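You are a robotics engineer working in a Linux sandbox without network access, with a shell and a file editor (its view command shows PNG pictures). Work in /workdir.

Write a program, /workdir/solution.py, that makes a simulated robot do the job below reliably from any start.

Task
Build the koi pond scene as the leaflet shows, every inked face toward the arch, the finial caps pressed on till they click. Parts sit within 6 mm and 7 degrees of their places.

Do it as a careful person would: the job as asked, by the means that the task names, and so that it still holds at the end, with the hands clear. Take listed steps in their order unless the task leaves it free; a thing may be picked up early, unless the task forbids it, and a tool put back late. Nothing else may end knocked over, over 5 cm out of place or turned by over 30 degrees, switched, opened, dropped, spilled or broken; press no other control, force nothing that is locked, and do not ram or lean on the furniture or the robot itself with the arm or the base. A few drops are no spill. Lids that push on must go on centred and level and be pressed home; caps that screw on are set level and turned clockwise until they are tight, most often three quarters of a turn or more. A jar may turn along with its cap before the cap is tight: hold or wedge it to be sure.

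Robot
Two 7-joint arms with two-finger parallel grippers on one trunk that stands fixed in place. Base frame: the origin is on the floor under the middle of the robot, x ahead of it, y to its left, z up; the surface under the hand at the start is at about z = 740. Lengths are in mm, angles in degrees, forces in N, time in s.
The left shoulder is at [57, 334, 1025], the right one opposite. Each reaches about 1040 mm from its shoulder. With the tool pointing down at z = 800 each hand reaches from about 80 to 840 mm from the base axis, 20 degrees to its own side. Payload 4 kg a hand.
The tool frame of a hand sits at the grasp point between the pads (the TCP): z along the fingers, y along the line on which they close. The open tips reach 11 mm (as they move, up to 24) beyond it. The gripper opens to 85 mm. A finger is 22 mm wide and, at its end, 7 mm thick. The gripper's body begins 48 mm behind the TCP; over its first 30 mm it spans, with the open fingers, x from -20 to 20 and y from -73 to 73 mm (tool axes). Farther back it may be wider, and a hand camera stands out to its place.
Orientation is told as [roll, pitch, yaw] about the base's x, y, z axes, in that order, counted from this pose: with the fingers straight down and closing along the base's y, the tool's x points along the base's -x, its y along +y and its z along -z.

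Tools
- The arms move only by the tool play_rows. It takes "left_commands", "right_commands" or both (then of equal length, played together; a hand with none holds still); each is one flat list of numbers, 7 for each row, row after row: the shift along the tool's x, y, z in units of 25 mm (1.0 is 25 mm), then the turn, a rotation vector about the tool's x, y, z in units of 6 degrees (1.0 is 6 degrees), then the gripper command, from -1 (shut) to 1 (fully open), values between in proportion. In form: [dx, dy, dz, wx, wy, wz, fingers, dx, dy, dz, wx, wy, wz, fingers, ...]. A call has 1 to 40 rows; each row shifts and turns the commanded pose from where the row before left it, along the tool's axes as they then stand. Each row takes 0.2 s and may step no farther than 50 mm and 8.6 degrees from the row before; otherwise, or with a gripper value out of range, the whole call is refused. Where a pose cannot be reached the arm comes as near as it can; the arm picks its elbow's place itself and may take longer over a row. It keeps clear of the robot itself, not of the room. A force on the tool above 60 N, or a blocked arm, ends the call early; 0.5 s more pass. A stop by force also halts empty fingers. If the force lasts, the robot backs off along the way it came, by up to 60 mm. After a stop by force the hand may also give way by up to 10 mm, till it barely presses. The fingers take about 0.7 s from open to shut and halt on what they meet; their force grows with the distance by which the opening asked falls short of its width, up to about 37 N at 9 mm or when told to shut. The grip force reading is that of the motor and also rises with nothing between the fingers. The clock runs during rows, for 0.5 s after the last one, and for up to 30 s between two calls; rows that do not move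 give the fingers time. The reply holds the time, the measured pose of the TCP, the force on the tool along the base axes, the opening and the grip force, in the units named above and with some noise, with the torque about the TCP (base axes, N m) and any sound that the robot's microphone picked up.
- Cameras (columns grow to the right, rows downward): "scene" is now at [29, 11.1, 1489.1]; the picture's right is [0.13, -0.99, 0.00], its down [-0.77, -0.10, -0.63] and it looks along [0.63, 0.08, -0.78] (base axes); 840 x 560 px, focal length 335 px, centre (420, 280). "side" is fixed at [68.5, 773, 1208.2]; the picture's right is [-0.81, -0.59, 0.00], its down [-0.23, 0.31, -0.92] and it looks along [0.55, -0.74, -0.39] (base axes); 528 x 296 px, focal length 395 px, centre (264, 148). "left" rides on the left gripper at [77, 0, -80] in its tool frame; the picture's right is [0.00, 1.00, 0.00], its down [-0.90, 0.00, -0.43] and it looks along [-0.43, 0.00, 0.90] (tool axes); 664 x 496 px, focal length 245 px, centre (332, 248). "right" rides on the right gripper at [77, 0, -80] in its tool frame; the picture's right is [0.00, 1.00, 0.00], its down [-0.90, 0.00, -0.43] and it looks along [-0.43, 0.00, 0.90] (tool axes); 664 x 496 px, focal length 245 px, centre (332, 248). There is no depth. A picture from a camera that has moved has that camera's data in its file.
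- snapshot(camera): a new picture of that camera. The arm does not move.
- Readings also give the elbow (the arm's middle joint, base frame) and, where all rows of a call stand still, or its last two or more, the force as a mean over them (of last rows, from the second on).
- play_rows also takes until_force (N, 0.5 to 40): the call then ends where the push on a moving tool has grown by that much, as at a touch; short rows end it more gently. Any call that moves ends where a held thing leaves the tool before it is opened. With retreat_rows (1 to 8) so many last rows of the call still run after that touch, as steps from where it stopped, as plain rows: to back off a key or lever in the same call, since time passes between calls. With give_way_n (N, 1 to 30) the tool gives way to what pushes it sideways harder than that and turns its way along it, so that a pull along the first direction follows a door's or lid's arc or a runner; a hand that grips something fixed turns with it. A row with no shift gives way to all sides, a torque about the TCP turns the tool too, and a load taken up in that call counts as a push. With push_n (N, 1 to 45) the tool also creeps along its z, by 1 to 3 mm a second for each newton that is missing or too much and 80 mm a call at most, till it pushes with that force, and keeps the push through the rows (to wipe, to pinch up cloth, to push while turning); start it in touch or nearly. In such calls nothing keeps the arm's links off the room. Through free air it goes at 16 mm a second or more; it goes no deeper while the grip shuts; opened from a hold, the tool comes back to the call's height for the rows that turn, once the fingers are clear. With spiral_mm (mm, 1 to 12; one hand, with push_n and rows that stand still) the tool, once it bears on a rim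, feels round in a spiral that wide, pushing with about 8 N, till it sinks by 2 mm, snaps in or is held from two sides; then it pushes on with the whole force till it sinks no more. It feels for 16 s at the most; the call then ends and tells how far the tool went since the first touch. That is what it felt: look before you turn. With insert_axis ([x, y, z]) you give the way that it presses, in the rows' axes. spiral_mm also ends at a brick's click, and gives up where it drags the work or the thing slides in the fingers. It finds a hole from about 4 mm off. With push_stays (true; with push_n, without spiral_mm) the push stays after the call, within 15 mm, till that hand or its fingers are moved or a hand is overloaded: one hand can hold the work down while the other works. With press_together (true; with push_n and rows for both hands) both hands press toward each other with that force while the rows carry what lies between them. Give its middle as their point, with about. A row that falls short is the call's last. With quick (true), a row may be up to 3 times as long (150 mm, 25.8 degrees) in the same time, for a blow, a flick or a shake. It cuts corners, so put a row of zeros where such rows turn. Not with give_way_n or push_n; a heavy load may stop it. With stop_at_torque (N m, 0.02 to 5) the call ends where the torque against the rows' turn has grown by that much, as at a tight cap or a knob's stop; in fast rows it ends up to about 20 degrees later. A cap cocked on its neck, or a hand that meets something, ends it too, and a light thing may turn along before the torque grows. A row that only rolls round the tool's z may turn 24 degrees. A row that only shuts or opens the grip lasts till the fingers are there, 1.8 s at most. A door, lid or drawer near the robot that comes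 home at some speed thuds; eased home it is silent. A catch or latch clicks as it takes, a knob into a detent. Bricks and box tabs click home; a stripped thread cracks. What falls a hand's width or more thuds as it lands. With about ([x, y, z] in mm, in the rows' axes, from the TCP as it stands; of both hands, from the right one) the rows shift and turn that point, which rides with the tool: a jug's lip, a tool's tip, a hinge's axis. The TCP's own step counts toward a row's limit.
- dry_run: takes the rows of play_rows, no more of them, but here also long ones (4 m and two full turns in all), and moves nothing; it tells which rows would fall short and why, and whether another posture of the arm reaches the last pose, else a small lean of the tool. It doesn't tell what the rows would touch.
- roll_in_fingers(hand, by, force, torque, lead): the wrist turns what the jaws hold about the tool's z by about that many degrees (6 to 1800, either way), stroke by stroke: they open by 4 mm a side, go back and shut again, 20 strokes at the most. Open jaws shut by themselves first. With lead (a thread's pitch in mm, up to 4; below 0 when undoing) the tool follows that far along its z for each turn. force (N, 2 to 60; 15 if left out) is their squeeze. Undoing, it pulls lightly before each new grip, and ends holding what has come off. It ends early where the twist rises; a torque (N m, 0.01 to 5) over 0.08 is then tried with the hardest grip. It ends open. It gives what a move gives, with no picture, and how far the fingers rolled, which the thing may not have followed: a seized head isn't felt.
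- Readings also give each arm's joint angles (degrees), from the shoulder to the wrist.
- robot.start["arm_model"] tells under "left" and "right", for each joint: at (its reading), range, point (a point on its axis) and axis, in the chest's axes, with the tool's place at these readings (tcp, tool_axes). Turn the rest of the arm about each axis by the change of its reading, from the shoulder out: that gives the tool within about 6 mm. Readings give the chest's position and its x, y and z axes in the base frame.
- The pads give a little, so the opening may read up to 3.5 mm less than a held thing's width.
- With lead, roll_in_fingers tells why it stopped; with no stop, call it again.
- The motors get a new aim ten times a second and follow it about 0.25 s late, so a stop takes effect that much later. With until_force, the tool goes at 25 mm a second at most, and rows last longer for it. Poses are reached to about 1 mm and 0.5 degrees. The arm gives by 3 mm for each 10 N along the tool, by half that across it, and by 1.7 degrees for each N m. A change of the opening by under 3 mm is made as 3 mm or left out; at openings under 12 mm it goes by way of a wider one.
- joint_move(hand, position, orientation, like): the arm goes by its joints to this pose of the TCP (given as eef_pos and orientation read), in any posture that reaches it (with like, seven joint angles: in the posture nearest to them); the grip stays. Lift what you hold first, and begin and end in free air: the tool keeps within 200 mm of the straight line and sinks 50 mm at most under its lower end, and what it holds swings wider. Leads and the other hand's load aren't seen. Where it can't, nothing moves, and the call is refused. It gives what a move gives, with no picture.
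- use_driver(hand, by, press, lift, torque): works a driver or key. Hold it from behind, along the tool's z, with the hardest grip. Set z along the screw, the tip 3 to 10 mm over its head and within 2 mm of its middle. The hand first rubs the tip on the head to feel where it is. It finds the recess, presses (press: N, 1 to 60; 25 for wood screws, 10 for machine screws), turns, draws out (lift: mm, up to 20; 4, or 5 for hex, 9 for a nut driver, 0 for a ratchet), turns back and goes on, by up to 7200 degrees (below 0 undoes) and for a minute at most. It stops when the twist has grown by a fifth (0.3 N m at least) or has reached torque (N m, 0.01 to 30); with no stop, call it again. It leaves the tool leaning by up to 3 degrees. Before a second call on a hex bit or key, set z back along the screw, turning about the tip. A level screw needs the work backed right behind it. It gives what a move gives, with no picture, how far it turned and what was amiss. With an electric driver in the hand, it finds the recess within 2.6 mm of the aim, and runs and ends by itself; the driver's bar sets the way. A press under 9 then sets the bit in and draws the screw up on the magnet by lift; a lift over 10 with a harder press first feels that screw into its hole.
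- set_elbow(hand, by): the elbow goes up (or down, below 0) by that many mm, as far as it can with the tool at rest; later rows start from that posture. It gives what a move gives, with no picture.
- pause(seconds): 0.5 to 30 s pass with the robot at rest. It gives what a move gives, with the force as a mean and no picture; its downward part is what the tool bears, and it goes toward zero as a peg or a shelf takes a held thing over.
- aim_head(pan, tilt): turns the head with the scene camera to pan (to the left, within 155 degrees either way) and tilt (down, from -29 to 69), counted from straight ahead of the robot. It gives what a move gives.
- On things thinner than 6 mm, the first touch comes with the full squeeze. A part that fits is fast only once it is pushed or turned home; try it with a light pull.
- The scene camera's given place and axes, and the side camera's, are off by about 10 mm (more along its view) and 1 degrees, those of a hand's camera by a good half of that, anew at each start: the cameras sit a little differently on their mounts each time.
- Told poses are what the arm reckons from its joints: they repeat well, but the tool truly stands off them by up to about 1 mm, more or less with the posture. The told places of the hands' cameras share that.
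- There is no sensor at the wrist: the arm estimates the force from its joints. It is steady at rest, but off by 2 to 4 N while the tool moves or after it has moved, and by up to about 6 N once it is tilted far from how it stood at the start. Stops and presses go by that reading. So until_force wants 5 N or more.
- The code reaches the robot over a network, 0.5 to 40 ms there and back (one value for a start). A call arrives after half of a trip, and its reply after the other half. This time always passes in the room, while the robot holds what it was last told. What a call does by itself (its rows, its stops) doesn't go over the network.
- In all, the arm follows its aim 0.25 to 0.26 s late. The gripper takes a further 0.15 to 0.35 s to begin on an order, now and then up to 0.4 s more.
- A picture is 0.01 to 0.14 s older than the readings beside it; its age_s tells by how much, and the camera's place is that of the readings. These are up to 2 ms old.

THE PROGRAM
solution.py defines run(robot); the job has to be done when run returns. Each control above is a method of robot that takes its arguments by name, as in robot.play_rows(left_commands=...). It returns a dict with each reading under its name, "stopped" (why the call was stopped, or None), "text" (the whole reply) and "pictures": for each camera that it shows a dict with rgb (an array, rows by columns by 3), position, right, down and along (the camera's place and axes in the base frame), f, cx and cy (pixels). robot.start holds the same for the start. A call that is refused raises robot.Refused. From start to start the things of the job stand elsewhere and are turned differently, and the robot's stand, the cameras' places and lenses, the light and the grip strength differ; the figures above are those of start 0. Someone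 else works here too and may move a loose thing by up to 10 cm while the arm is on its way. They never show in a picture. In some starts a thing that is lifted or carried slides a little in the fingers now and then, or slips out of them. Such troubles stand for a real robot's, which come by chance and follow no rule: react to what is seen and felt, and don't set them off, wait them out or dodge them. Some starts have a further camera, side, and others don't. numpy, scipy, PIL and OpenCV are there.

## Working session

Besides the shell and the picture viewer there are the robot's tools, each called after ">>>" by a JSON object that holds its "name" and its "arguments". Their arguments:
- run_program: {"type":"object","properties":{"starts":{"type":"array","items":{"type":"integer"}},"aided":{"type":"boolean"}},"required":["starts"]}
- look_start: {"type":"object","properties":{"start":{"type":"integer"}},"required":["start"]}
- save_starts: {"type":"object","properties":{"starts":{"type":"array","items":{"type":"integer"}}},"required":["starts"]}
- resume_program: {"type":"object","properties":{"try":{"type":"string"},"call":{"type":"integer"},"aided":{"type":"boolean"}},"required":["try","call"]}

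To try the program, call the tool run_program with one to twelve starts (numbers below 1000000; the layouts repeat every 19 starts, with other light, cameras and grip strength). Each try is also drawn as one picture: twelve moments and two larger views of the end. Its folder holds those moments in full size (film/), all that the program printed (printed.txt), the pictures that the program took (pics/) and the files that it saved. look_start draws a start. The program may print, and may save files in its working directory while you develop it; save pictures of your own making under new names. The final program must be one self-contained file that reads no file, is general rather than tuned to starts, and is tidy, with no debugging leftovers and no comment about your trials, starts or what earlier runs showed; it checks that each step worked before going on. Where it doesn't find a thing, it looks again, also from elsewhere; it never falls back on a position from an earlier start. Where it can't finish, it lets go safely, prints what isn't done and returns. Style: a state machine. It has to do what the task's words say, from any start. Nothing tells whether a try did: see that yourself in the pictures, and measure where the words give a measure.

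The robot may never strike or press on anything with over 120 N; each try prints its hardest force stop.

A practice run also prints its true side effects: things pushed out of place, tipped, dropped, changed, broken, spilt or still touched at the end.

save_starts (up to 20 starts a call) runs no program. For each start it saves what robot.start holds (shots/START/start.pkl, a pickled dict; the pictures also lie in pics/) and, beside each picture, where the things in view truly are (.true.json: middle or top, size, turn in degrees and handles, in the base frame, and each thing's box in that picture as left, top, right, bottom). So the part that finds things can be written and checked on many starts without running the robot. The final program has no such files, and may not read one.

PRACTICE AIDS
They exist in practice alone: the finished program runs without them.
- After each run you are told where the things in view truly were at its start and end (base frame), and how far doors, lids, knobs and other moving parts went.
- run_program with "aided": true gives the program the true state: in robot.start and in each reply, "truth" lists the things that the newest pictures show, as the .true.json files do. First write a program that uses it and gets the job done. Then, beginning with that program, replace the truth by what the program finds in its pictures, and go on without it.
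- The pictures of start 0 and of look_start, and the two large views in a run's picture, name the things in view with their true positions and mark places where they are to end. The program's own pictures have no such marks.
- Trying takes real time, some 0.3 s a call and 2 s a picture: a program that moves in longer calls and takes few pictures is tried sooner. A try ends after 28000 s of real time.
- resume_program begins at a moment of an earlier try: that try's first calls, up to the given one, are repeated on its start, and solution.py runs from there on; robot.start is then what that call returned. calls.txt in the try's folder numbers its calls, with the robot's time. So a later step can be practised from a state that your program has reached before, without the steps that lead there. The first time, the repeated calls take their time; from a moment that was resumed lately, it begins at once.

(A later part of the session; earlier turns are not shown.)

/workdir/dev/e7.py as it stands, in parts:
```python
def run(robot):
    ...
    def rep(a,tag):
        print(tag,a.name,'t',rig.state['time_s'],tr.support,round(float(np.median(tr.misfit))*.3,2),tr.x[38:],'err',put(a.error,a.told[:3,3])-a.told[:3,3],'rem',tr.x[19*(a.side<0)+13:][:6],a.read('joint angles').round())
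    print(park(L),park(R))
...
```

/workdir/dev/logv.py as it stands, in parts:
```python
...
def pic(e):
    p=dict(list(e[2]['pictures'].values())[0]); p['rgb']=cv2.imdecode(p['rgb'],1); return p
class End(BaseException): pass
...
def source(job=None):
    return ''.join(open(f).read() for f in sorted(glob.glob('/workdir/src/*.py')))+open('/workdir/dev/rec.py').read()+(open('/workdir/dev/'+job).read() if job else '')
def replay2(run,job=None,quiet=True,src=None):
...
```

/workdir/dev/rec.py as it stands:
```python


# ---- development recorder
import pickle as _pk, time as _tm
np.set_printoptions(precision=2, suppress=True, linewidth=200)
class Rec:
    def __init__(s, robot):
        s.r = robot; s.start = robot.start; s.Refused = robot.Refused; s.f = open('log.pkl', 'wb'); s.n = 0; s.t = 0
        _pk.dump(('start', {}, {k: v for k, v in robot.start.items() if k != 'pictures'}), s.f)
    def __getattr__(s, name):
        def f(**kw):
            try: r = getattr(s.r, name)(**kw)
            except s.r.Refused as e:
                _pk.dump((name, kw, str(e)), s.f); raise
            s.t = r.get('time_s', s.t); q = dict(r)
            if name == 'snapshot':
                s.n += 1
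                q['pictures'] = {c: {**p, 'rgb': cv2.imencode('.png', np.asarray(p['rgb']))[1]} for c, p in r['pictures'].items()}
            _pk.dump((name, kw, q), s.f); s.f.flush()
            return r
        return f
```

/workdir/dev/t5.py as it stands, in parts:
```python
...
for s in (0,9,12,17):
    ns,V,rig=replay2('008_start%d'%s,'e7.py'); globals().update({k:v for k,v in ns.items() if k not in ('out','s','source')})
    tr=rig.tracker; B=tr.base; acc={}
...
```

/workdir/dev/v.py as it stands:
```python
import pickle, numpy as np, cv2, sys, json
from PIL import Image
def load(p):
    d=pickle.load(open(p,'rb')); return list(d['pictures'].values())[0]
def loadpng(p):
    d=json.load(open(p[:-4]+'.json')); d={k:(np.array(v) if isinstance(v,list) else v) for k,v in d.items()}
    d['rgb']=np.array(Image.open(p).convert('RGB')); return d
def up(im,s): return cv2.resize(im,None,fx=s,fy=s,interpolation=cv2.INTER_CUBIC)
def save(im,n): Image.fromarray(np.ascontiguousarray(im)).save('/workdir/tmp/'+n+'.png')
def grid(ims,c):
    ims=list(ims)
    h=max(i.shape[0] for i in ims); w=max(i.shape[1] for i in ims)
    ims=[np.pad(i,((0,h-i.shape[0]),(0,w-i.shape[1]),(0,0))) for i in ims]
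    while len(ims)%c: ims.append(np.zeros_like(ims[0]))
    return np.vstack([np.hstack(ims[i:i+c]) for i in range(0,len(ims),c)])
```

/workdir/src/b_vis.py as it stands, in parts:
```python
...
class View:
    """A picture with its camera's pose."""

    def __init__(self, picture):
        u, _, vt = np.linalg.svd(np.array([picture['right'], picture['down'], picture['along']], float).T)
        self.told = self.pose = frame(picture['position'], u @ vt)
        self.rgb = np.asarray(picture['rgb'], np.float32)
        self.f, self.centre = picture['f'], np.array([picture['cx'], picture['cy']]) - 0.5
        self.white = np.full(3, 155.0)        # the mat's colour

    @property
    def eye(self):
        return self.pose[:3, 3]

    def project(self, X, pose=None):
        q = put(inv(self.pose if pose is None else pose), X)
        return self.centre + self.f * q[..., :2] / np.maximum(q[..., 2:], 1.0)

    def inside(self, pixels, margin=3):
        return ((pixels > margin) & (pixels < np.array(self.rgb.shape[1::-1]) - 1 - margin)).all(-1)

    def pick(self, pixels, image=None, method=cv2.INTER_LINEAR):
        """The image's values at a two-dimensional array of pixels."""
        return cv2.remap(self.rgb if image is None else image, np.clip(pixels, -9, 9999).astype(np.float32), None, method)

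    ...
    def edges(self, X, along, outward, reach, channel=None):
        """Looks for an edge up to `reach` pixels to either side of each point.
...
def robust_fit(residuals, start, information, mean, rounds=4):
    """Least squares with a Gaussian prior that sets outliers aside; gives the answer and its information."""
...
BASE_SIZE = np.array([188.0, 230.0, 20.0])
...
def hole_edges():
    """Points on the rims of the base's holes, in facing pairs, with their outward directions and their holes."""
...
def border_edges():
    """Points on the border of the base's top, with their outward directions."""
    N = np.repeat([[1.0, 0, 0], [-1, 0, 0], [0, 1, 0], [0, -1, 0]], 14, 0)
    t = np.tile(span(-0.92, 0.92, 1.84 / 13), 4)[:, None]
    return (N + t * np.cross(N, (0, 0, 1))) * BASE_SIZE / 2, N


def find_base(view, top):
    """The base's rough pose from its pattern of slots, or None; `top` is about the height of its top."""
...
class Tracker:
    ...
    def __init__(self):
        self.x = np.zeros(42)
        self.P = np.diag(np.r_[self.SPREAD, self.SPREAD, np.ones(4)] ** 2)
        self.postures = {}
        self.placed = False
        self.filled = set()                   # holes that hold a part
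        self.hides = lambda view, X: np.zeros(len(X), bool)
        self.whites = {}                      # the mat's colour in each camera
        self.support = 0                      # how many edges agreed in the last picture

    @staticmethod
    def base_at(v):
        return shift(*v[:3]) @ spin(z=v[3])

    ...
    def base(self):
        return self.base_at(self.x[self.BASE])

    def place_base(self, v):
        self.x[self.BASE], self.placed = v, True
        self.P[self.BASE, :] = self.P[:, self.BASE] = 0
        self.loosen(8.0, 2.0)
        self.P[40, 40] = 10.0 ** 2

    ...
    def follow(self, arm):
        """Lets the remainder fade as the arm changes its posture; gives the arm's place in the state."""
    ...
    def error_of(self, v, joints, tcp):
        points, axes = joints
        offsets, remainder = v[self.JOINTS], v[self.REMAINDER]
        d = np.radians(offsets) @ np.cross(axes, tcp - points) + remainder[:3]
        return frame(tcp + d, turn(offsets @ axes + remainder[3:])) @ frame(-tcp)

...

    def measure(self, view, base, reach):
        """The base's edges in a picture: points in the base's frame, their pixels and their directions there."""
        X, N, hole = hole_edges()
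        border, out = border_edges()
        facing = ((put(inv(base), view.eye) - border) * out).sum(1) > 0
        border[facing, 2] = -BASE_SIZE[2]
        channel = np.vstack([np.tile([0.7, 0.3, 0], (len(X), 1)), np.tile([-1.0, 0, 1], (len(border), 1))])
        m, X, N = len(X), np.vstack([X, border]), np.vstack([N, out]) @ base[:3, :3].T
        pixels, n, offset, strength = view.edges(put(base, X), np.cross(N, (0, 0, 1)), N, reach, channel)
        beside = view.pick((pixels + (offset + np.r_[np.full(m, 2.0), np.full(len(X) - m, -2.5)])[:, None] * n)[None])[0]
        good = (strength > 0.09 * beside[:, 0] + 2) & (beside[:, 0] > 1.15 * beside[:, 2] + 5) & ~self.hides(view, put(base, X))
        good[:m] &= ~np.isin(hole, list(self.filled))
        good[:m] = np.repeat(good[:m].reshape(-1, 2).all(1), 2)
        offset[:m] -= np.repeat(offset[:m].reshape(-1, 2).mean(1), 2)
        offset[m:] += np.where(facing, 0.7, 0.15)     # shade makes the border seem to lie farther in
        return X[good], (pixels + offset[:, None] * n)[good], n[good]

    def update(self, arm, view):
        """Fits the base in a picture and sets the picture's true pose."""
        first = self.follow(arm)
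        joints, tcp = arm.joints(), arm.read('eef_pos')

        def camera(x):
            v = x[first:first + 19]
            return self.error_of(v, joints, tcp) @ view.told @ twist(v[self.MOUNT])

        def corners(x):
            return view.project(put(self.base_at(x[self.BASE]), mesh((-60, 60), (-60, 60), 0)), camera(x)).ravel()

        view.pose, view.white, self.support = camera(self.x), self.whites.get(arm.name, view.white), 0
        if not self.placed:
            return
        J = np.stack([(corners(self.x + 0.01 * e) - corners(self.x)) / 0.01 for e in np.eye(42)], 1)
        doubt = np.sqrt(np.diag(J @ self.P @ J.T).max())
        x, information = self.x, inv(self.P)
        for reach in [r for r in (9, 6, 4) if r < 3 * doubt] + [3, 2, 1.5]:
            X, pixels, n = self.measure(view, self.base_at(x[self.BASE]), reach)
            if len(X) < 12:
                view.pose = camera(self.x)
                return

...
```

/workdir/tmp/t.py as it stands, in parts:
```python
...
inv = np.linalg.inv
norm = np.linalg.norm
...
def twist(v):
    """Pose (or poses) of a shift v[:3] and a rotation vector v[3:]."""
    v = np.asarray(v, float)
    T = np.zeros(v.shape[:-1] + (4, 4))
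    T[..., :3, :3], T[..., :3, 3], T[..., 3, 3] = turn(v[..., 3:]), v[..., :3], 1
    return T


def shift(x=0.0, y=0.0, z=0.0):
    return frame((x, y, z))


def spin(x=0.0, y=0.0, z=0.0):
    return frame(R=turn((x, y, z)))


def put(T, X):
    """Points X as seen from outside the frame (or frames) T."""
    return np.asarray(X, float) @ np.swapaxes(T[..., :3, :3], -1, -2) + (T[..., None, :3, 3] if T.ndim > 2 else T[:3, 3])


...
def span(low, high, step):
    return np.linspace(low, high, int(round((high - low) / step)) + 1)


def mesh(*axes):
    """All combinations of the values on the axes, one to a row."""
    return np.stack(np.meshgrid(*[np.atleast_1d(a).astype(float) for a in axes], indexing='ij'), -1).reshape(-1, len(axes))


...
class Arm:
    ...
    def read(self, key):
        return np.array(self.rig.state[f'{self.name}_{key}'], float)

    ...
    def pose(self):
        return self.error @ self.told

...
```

```bash
cd /workdir/dev; cat > t6.py <<'E'
from logv import *
ns,V,rig=replay2('008_start9','e7.py',quiet=False)
from v import save,grid
save(grid([v.rgb.astype(np.uint8)[::-1,::-1] for v in V[:6]],3),'a')
E
python t6.py | cut -c1-130 | head -30
```

```text
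True True
False
[651.  59. 775.   0.]
find right t 7.9 278 0.08 [653.35  57.13 771.96  -0.11] err [-0.01  0.03 -0.01] rem [-0.  0.  0. -0. -0.  0.] [-110.  -58.  -72.  
cannot 260 65 0 7.411299493216006
True (230, 30, 20) right t 10.2 97 0.15 [671.05  65.7  786.91  -0.69] err [-0.2  -0.7   0.15] rem [-0.15 -0.    0.08  0.01 -0.03  
False (200, 45, 60) right t 12.8 89 0.1 [673.77  60.11 789.47  -0.5 ] err [-1.45 -0.22 -0.98] rem [-0.06  0.12  0.1   0.01 -0.01  
cannot 190 75 90 -73.12175149098573
cannot 170 100 -90 91.3628186396935
cannot 190 65 -90 7.4981380226194005
cannot 190 75 -45 -40.094888445461606
cannot 250 35 -15 116.39390496442104
False (-65, -210, 20) right t 16.0 83 0.11 [673.43  60.22 788.84  -0.35] err [-1.6   0.07 -1.76] rem [ 0.04  0.09  0.13 -0.04  0.0
False (-65, -300, 20) right t 17.2 20 0.13 [673.81  60.37 788.82  -0.29] err [-1.33  0.5  -1.78] rem [ 0.01  0.07 -0.08 -0.06  0.0
False (10, -200, 45) right t 19.2 57 0.19 [674.18  60.77 789.68  -0.06] err [-2.1   0.81 -2.51] rem [-0.91  0.12 -0.5  -0.03  0.03
False (10, -300, 45) right t 20.6 21 0.15 [674.31  60.92 789.73  -0.02] err [-1.61  1.17 -2.22] rem [-0.68  0.08 -0.44 -0.04  0.02
False (85, -200, 60) right t 22.2 0 0.15 [674.31  60.92 789.73  -0.02] err [-1.33  0.8  -1.97] rem [-0.16  0.02 -0.11 -0.01  0.01 
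False (85, -310, 60) right t 24.2 0 0.15 [674.31  60.92 789.73  -0.02] err [-1.13  1.1  -1.87] rem [-0.13  0.02 -0.08 -0.01  0.   
False (10, -250, 30) right t 25.8 27 0.07 [674.72  60.9  790.01  -0.02] err [-0.98  0.59 -1.49] rem [-0.07 -0.13 -0.37 -0.07  0.02
False (260, 65, 0) left t 30.3 89 0.06 [675.38  59.61 788.91  -0.13] err [-0.33 -0.68  2.32] rem [-0.04  0.02  0.09 -0.    0.   -0
False (230, 30, -20) left t 32.4 96 0.17 [681.53  50.42 789.1   -1.05] err [-6.11 -4.98 -2.57] rem [-0.34 -0.38  0.38 -0.05 -0.09 
False (200, 45, -60) left t 36.0 68 0.2 [681.52  51.42 789.38  -0.92] err [-3.14 -5.17 -1.41] rem [ 0.03 -0.13 -0.19  0.02  0.03 -
cannot 190 75 -90 -21.388839062270222
False (170, 100, 90) left t 41.5 19 0.34 [680.75  52.02 788.26  -0.85] err [-3.79 -4.97 -1.95] rem [ 0.23  0.03  0.06  0.   -0.01 
False (190, 65, 90) left t 43.1 89 0.1 [681.29  51.57 788.92  -0.84] err [-1.74 -4.66 -2.63] rem [ 0.55 -0.1  -0.53 -0.04 -0.01  0
cannot 190 75 45 -3.32389116773777
False (250, 35, 15) left t 44.9 13 0.26 [681.4   51.37 788.78  -0.86] err [-1.81 -4.5  -2.67] rem [ 0.06 -0.01 -0.43 -0.01  0.01 -
cannot (-155, 255, 0)
False (-95, 255, 10) left t 47.0 73 0.23 [682.07  51.09 789.94  -0.81] err [-3.97 -5.45 -3.86] rem [-1.19  0.03 -0.78 -0.04 -0.01 
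False (-35, 255, 20) left t 49.2 78 0.06 [682.09  51.12 790.11  -0.81] err [-1.39 -5.75 -2.17] rem [-0.02  0.02 -0.13 -0.    0.02 
```

View /workdir/tmp/a.png

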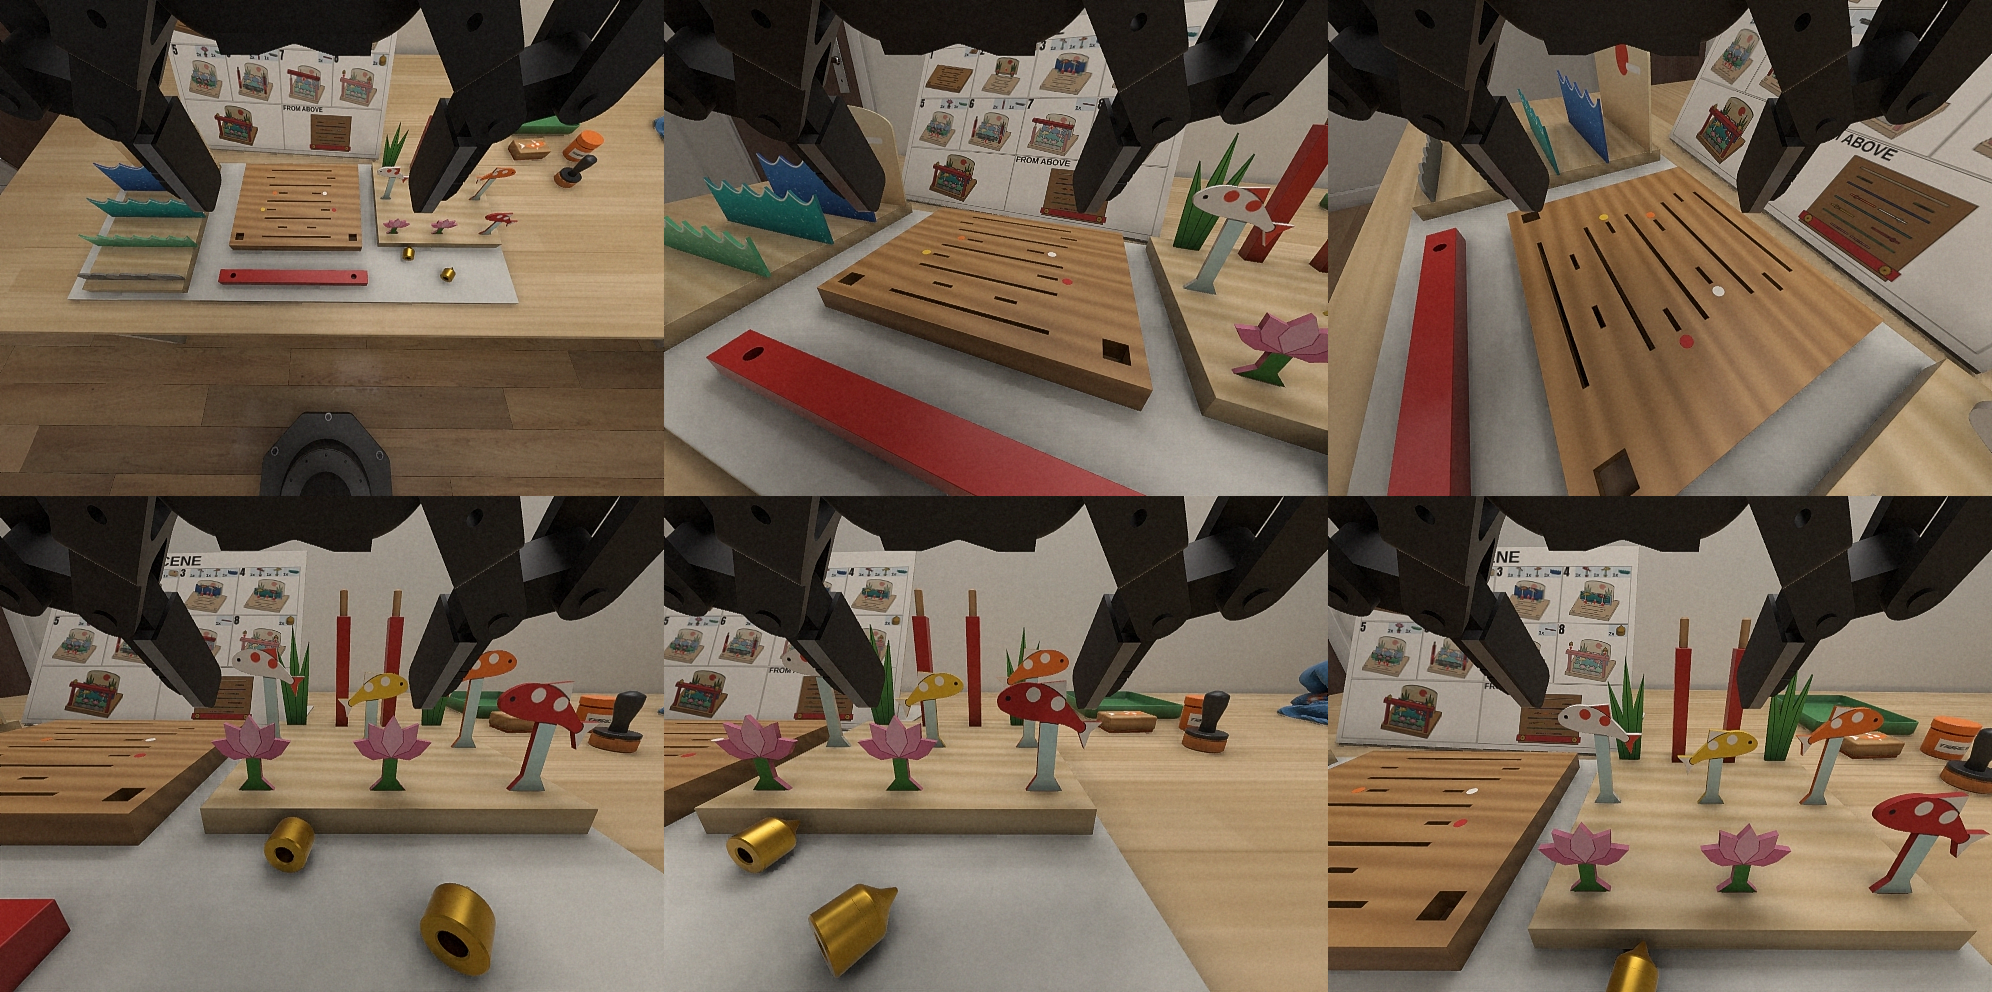

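```bash
cd /workdir; python - <<'E'
p='/workdir/src/b_vis.py'; s=open(p).read()
i=s.index("    def measure(self, view, base, reach):")
s=s[:i]+'''    def measure(self, view, base, reach):
        """The base's edges in a picture: points in the base's frame, their pixels and their directions there,
        and how many points should have been in sight."""
        X, N, hole = hole_edges()
        border, out = border_edges()
        facing = ((put(inv(base), view.eye) - border) * out).sum(1) > 0
        border[facing, 2] = -BASE_SIZE[2]
        channel = np.vstack([np.tile([0.7, 0.3, 0], (len(X), 1)), np.tile([-1.0, 0, 1], (len(border), 1))])
        m, X, N = len(X), np.vstack([X, border]), np.vstack([N, out]) @ base[:3, :3].T
        pixels, n, offset, strength = view.edges(put(base, X), np.cross(N, (0, 0, 1)), N, reach, channel)
        beside = view.pick((pixels + (offset + np.r_[np.full(m, 2.0), np.full(len(X) - m, -2.5)])[:, None] * n)[None])[0]
        in_sight = view.inside(pixels, reach + 2) & ~self.hidden(view, put(base, X))
        in_sight[:m] &= ~np.isin(hole, list(self.filled))
        good = in_sight & (strength > 0.09 * beside[:, 0] + 2) & (beside[:, 0] > 1.15 * beside[:, 2] + 5)
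        good[:m] = np.repeat(good[:m].reshape(-1, 2).all(1), 2)
        offset[:m] -= np.repeat(offset[:m].reshape(-1, 2).mean(1), 2)
        offset[m:] += np.where(facing, 0.7, 0.15)     # shade makes the border seem to lie farther in
        return X[good], (pixels + offset[:, None] * n)[good], n[good], in_sight.sum()

    def update(self, arm, view):
        """Fits the base in a picture and sets the picture's true pose."""
        first = self.follow(arm)
        joints, tcp = arm.joints(), arm.read('eef_pos')
        marks = mesh((-60, 60), (-60, 60), 0)

        def camera(x):
            v = x[first:first + 19]
            return self.error_of(v, joints, tcp) @ view.told @ twist(v[self.MOUNT])

        def corners(x):
            return view.project(put(self.base_at(x[self.BASE]), marks), camera(x)).ravel()

        view.pose, view.white = camera(self.x), self.whites.get(arm.name, view.white)
        self.support = self.expected = 0
        if not self.placed:
            return
        x, information = self.x, inv(self.P)
        J = np.stack([(corners(x + 0.01 * e) - corners(x)) / 0.01 for e in np.eye(42)], 1)
        doubt = np.sqrt(np.diag(J @ self.P @ J.T).max())
        rough = find_base(view, x[40]) if doubt > 3 and not self.filled else None
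        if rough is not None:
            seen = view.project(put(self.base_at(rough), marks)).ravel()
            x, _ = robust_fit(lambda x: (corners(x) - seen) / 3, x, information, self.x)
        for reach in [r for r in (6, 4) if r < 3 * doubt] + [3, 2, 1.5]:
            view.pose = camera(x)
            X, pixels, n, self.expected = self.measure(view, self.base_at(x[self.BASE]), reach)
            if len(X) < 12:
                break

            def residuals(x):
                return ((view.project(put(self.base_at(x[self.BASE]), X), camera(x)) - pixels) * n).sum(1) / (0.2 * reach)
            x, H = robust_fit(residuals, x, information, self.x)
        else:
            self.support = int((np.abs(residuals(x)) < 1.5).sum())
        if self.agrees:
            self.x, self.P = x, inv(H)
        view.pose = camera(self.x)
        if self.agrees and self.support > 150 and arm.name not in self.whites:
            border, out = border_edges()
            mat = view.pick(view.project(put(self.base, border + 12 * out - (0, 0, BASE_SIZE[2])))[None])[0]
            view.white = self.whites[arm.name] = np.median(mat[mat[:, 2] >= np.median(mat[:, 2])], 0)


'''
s=s.replace("        self.hides = lambda view, X: np.zeros(len(X), bool)\n","        self.hidden = lambda view, X: np.zeros(len(X), bool)\n")
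s=s.replace("        self.support = 0                      # how many edges agreed in the last picture\n","        self.support = self.expected = 0      # how many edges agreed in the last picture, and how many should have\n")
s=s.replace('''    def place_base(self, v):''','''    @property
    def agrees(self):
        """Whether the last picture showed the base where it is thought to be."""
        return self.support >= max(20, 0.5 * self.expected)

    def place_base(self, v):''')
open(p,'w').write(s)
E
cd dev; sed -i 's/round(float(np.median(tr.misfit))\*.3,2)/tr.expected/' e7.py; for s in 9 0; do sed -i "s/008_start[0-9]*/008_start$s/" t6.py; python t6.py | cut -c1-100 | grep -v cannot | head -24; done
```

```text
True True
False
[651.  59. 775.   0.]
find right t 7.9 278 300 [653.3   56.98 771.86  -0.09] err [-0.01  0.03 -0.02] rem [-0.  0.  0. -0. 
True (230, 30, 20) right t 10.2 294 300 [662.54  56.13 765.78  -0.04] err [0.34 0.   0.92] rem [ 0.0
True (200, 45, 60) right t 12.8 272 291 [664.18  51.03 767.53   0.03] err [-0.41  0.17 -0.59] rem [ 
True (-65, -210, 20) right t 16.0 177 216 [664.38  51.22 768.55   0.13] err [-0.27  0.45  0.03] rem 
True (-65, -300, 20) right t 17.2 49 105 [664.38  51.22 768.55   0.13] err [-0.14  0.44  0.07] rem [
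True (10, -200, 45) right t 19.2 174 203 [664.18  50.73 768.52   0.07] err [-0.52  0.38 -0.14] rem [
True (10, -300, 45) right t 20.6 52 78 [664.22  51.16 768.75   0.1 ] err [-0.01  0.62  0.01] rem [-0
True (85, -200, 60) right t 22.2 146 177 [664.53  51.35 768.61   0.15] err [-0.19  0.89  0.41] rem [
True (85, -310, 60) right t 24.2 21 55 [664.53  51.35 768.61   0.15] err [0.05 0.79 0.38] rem [-0.23
True (10, -250, 30) right t 25.8 262 300 [664.46  51.29 768.44   0.15] err [0.06 0.82 0.2 ] rem [-0.
True (260, 65, 0) left t 30.3 284 300 [664.42  51.41 768.32   0.16] err [-0.39 -0.89  0.43] rem [-0.
True (230, 30, -20) left t 32.4 256 300 [664.86  50.64 768.47   0.08] err [-0.41 -0.6  -0.43] rem [-
True (200, 45, -60) left t 36.0 270 300 [665.12  49.99 767.76   0.04] err [-0.29  1.01 -0.72] rem [-
True (170, 100, 90) left t 41.5 274 300 [665.49  49.56 767.97  -0.01] err [-0.37 -0.2  -0.72] rem [-
True (190, 65, 90) left t 43.1 292 300 [665.41  49.68 767.94   0.  ] err [-0.29 -0.05 -0.99] rem [-0
True (190, 75, 45) left t 44.9 289 300 [665.35  49.79 768.04   0.  ] err [-0.73 -0.53 -0.9 ] rem [-0
True (250, 35, 15) left t 47.0 267 300 [665.35  49.82 768.06   0.02] err [-0.16 -0.06 -0.76] rem [ 0
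True (-95, 255, 10) left t 49.2 176 280 [665.31  49.79 767.82  -0.01] err [-0.58 -0.46 -0.6 ] rem [-
True (-35, 255, 20) left t 50.2 201 261 [665.29  49.81 767.82  -0.01] err [-0.46 -0.2  -1.08] rem [-
True (25, 255, 30) left t 51.2 159 201 [665.31  49.77 767.76  -0.02] err [-0.26 -0.05 -1.24] rem [-0
True (85, 255, 60) left t 53.0 103 156 [665.71  49.2  767.36   0.01] err [-0.47 -0.59 -1.05] rem [-0
True True
True
[613.  99. 765.   0.]
find right t 6.5 273 300 [613.   101.5  767.52  -0.06] err [0.09 0.18 0.2 ] rem [ 0. -0. -0.  0. -0.
True (260, 65, 0) right t 8.8 293 300 [613.24 101.66 767.14  -0.09] err [ 0.17 -0.11 -0.08] rem [-0.
True (230, 30, 20) right t 10.9 296 300 [614.94 102.06 767.11  -0.07] err [0.14 0.43 0.15] rem [-0.0
True (200, 45, 60) right t 12.9 279 298 [614.85 100.37 768.26  -0.04] err [0.14 0.42 0.61] rem [ 0.0
True (170, 100, -90) right t 17.8 287 300 [615.31 100.11 769.32  -0.09] err [0.51 0.38 1.09] rem [-0
True (190, 65, -90) right t 19.5 294 300 [615.18 100.28 769.19  -0.09] err [0.31 0.69 1.06] rem [ 0.
True (250, 35, -15) right t 22.3 285 300 [615.14 100.33 769.2   -0.09] err [-0.09  0.74  0.71] rem [
True (-65, -210, 20) right t 24.5 203 237 [615.11 100.24 769.22  -0.07] err [-0.06  0.68  0.58] rem 
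True (-65, -300, 20) right t 25.7 74 137 [615.04 100.21 769.2   -0.06] err [0.   0.54 0.55] rem [-0.
True (10, -200, 45) right t 27.3 202 224 [614.97 100.24 769.27  -0.06] err [0.08 0.69 0.37] rem [ 0.
True (10, -300, 45) right t 28.5 83 102 [614.97 100.23 769.24  -0.07] err [0.18 0.65 0.6 ] rem [ 0.0
True (85, -200, 60) right t 31.6 173 191 [614.95 100.22 769.29  -0.05] err [-0.17  0.59  0.79] rem [
True (85, -310, 60) right t 32.8 52 80 [614.87 100.2  769.25  -0.05] err [-0.11  0.75  0.85] rem [-0
True (10, -250, 30) right t 34.2 277 300 [614.87 100.21 769.28  -0.05] err [-0.2   0.59  0.55] rem [
True (260, 65, 0) left t 39.2 292 300 [614.87 100.22 769.25  -0.05] err [-0.1  -0.02  0.19] rem [-0.
True (230, 30, -20) left t 42.1 275 300 [615.54  99.63 769.    -0.12] err [ 0.87 -3.    2.48] rem [ 
True (200, 45, -60) left t 44.8 260 300 [615.5   99.62 768.88  -0.12] err [0.63 0.28 1.65] rem [-0.1
True (170, 100, 90) left t 49.5 285 300 [615.3   99.93 768.74  -0.09] err [-0.63 -0.16  1.2 ] rem [0
True (190, 65, 90) left t 51.2 294 300 [615.21 100.11 768.65  -0.08] err [-0.89  0.12  0.89] rem [-0
True (190, 75, 45) left t 53.0 295 300 [615.25 100.12 768.53  -0.08] err [-0.61  0.58  0.68] rem [-0
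True (250, 35, 15) left t 55.0 273 300 [615.21 100.22 768.42  -0.08] err [ 0.77 -0.24  1.22] rem [ 0
```

```bash
cd /workdir/dev; cat > t6.py <<'E'
from logv import *
from v import save,grid
import json,pickle
ns={}; exec(source(),ns); globals().update({k:v for k,v in ns.items() if k not in ('source',)})
out=[]
for s in range(19):
    st=pickle.load(open(f'/workdir/shots/{s}/start.pkl','rb'))
    best=None
    for c in ('right','left'):
        v=View(st['pictures'][c]); b=find_base(v,765)
        if b is not None:
            d=abs(v.eye[1]-(b[1]-150))
            if best is None or d<best[0]: best=(d,v,b)
    v=View(st['pictures']['scene']); b=find_base(v,765)
    if s in (3,11,13,15) and best: _,v,b=best
    xs=b[0]+span(-260,330,2)[::-1]; ys=b[1]+span(-520,420,2)[::-1]
    im=v.pick(v.project(mesh(xs,ys,b[2]-20)).reshape(len(xs),len(ys),2),method=cv2.INTER_CUBIC)
    im=np.clip(255*(np.clip(im,0,255)/255)**.8,0,255).astype(np.uint8); cv2.putText(im,str(s),(5,20),0,.7,(255,0,255),2)
    cv2.line(im,(0,90),(470,90),(255,0,255),1)
    out.append(im)
save(grid(out,4),'a')
E
python t6.py
```

```text
Traceback (most recent call last):
  File "/workdir/dev/t6.py", line 16, in <module>
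    xs=b[0]+span(-260,330,2)[::-1]; ys=b[1]+span(-520,420,2)[::-1]
       ~^^^
TypeError: 'NoneType' object is not subscriptable
```

View /workdir/tmp/a.png

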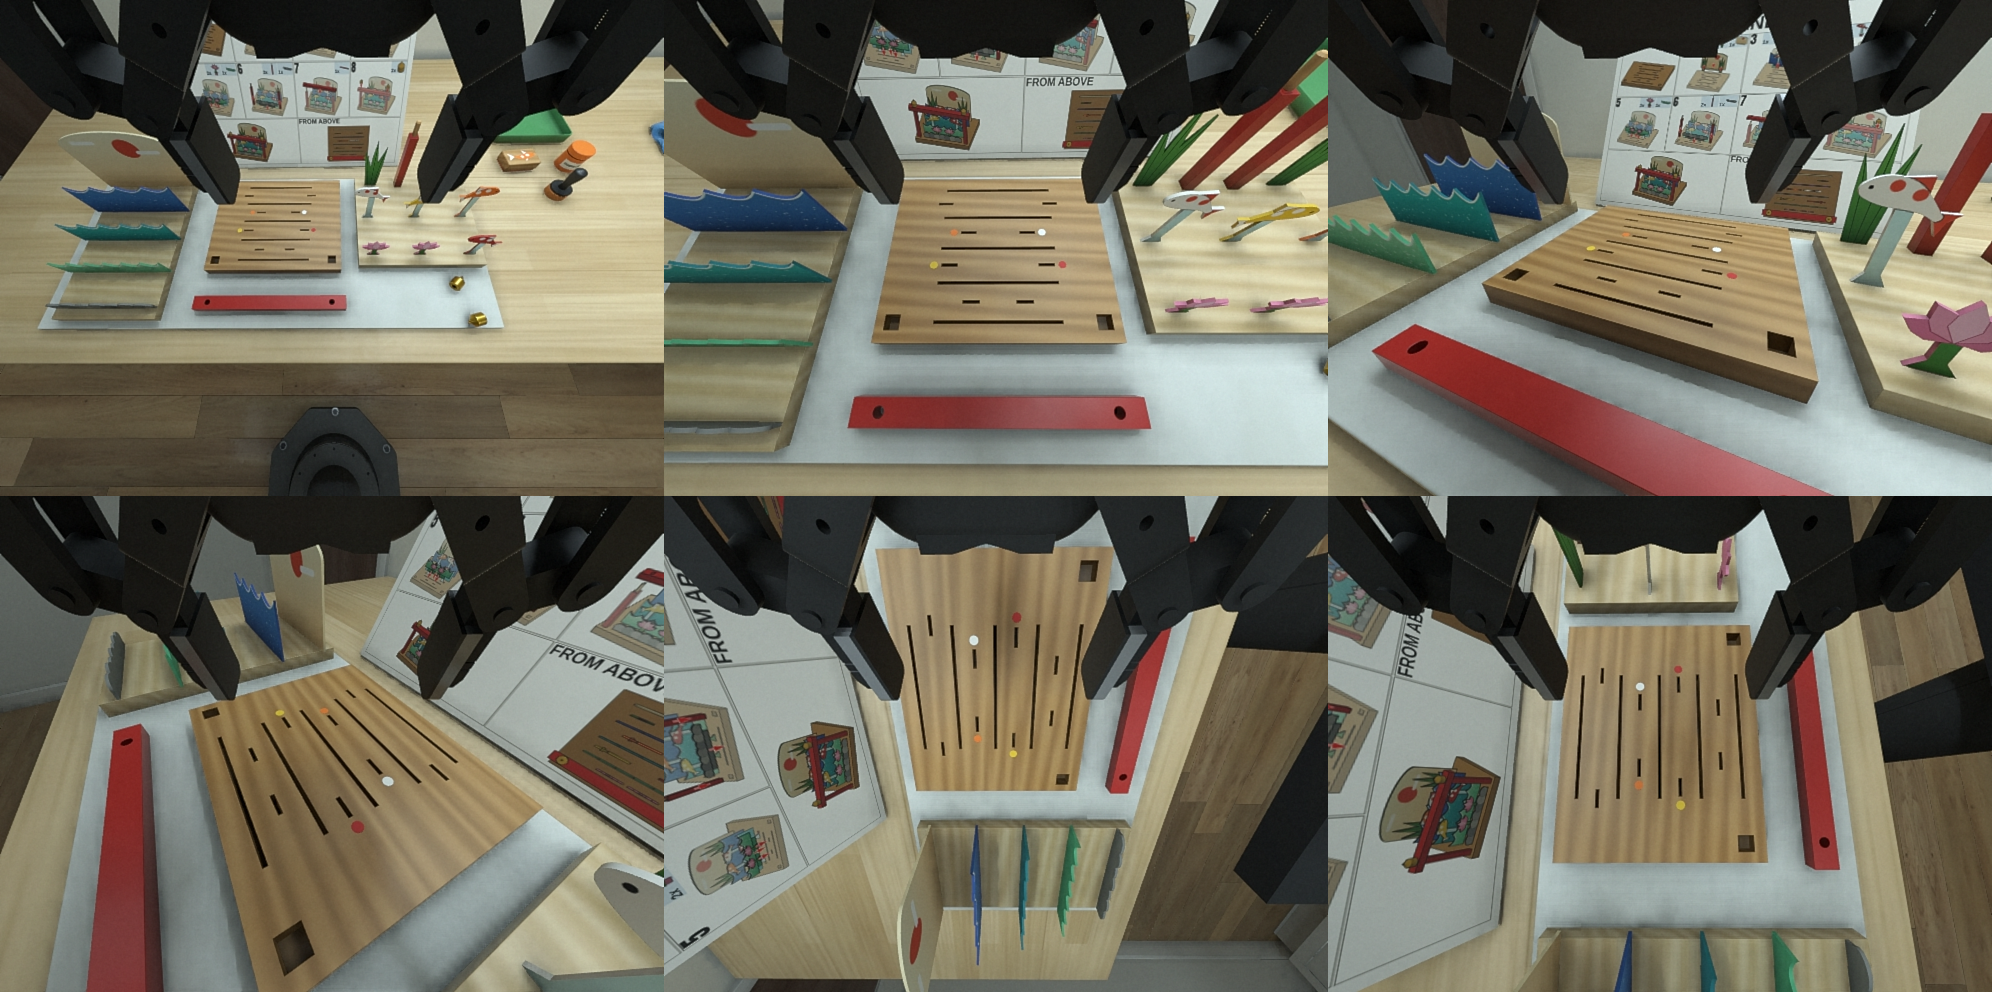

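```bash
cd /workdir/dev; cat > t6.py <<'E'
from logv import *
from v import save,grid
import json,pickle
ns={}; exec(source(),ns); globals().update({k:v for k,v in ns.items() if k not in ('source',)})
OFF=[(0,0),(-50,-50),(0,-100),(0,50),(-100,-100),(-50,-100),(0,-100),(0,-100),(-50,0),(50,-50),(50,-100),(-100,0),(-150,-50),(-50,0),(-100,0),(-50,50),(-50,0),(-100,-150),(0,50)]
out=[]
for s in range(19):
    st=pickle.load(open(f'/workdir/shots/{s}/start.pkl','rb'))
    v=View(st['pictures']['scene']); b=np.array([615+OFF[s][0],100+OFF[s][1],769])
    xs=b[0]+span(-260,330,2)[::-1]; ys=b[1]+span(-520,420,2)[::-1]
    im=v.pick(v.project(mesh(xs,ys,b[2]-20)).reshape(len(xs),len(ys),2),method=cv2.INTER_CUBIC)
    im=np.clip(255*(np.clip(im,0,255)/255)**.8,0,255).astype(np.uint8); cv2.putText(im,str(s),(5,20),0,.7,(255,0,255),2)
    cv2.line(im,(0,90),(470,90),(255,0,255),1)
    out.append(im)
save(grid(out,4),'a')
E
python t6.py
```

```text
(no output)
```

View /workdir/tmp/a.png

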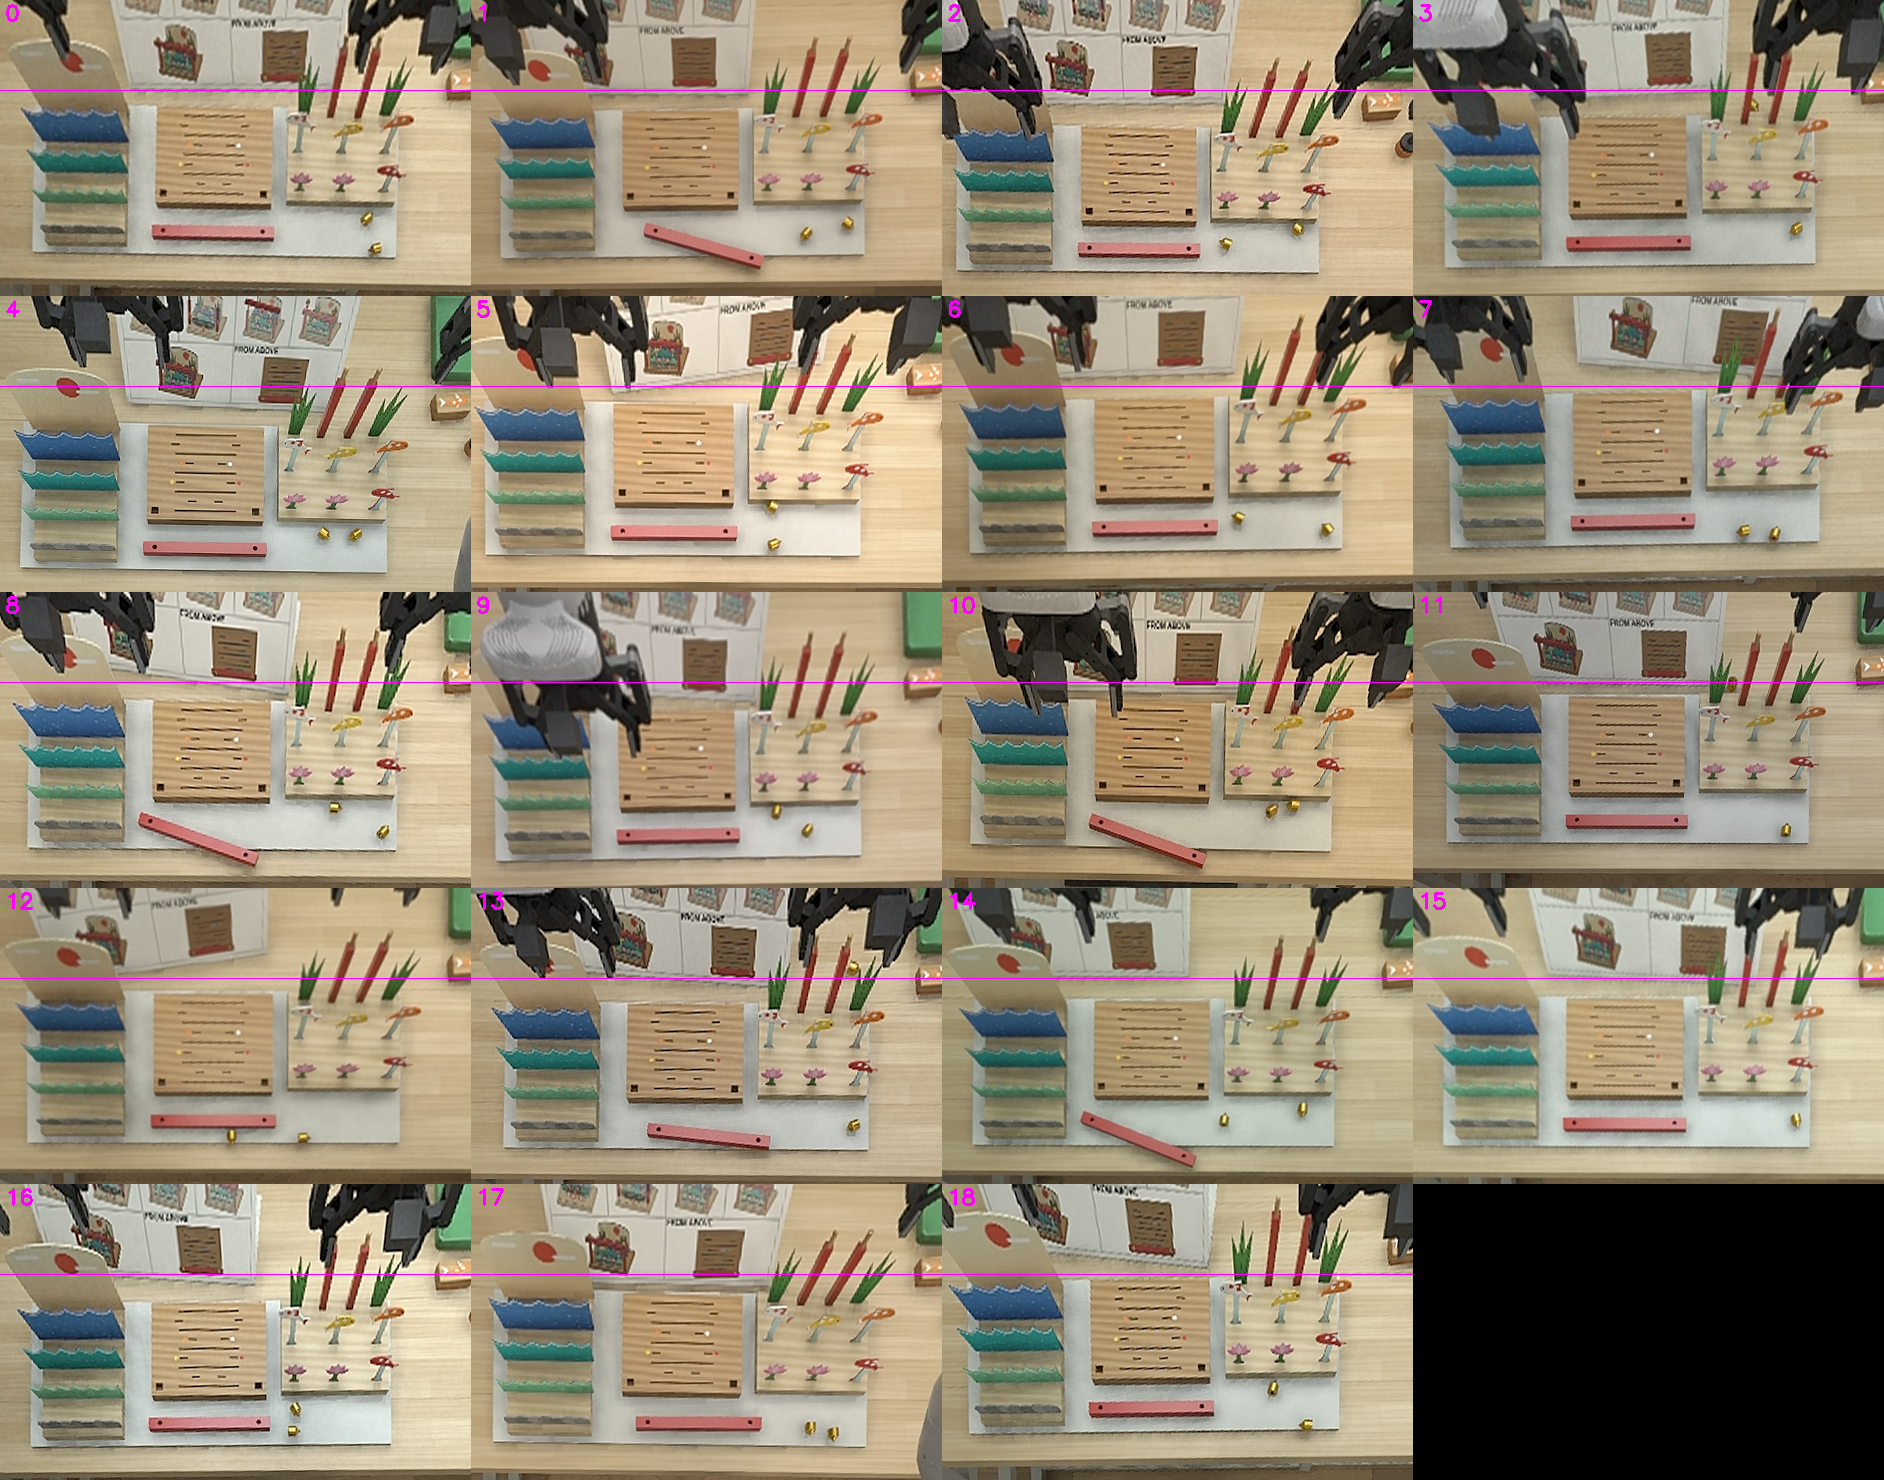

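```bash
cd /workdir/dev; cat > t6.py <<'E'
from logv import *
from v import save,grid
out=[]
for s in (0,9,12,17):
    ns,V,rig=replay2('008_start%d'%s,'e7.py'); globals().update({k:v for k,v in ns.items() if k not in ('out','s','source')})
    B=rig.tracker.base; P=mesh(0,span(-100,60,2),span(10,150,2)); res=[]
    vs=[v for v in V if v.inside(v.project(put(B,P+(170,0,-20)))).mean()>.95 and (put(inv(v.pose),put(B,(170,0,40)))[2]>50)][:8]
    for x in span(120,190,2):
        for yaw in span(-10,10,1):
            for lean in span(0,30,1.5):
                X=put(B@shift(x,0,-20)@spin(z=yaw)@spin(y=lean),P)
                I=np.array([v.pick(v.project(X)[None])[0,:,1] for v in vs[:3]]); ok=(I>60).all(0)
                if ok.sum()>500: res.append((np.corrcoef(I[:,ok]).mean(),x,yaw,lean))
    print(s,max(res))
    v=min(V,key=lambda v:np.linalg.norm(v.eye-put(B,(-202,-250,283))))
    for v,y0,y1 in ((v,-400,-100),(V[-1],100,400)):
        xs=span(-230,190,.7)[::-1]; ys=span(y0,y1,.7)[::-1]
        im=np.clip(v.pick(v.project(put(B,mesh(xs,ys,-3))).reshape(len(xs),len(ys),2),method=cv2.INTER_CUBIC),0,255).astype(np.uint8)
        for x in range(-200,200,50):
            for y in range(y0,y1+1,50): cv2.circle(im,(int((y1-y)/.7),int((190-x)/.7)),2,(255,0,255) if x else (0,0,255),-1)
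        if s in (0,17): out.append(im)
save(grid(out,4),'a')
E
python t6.py
```

```text
0 (np.float64(0.9524598003719942), np.float64(152.0), np.float64(1.0), np.float64(30.0))
9 (np.float64(0.6841956740517453), np.float64(154.0), np.float64(-8.0), np.float64(28.5))
12 (np.float64(0.9477906169520381), np.float64(180.0), np.float64(8.0), np.float64(30.0))
17 (np.float64(0.9549242433751558), np.float64(134.0), np.float64(-2.0), np.float64(28.5))
```

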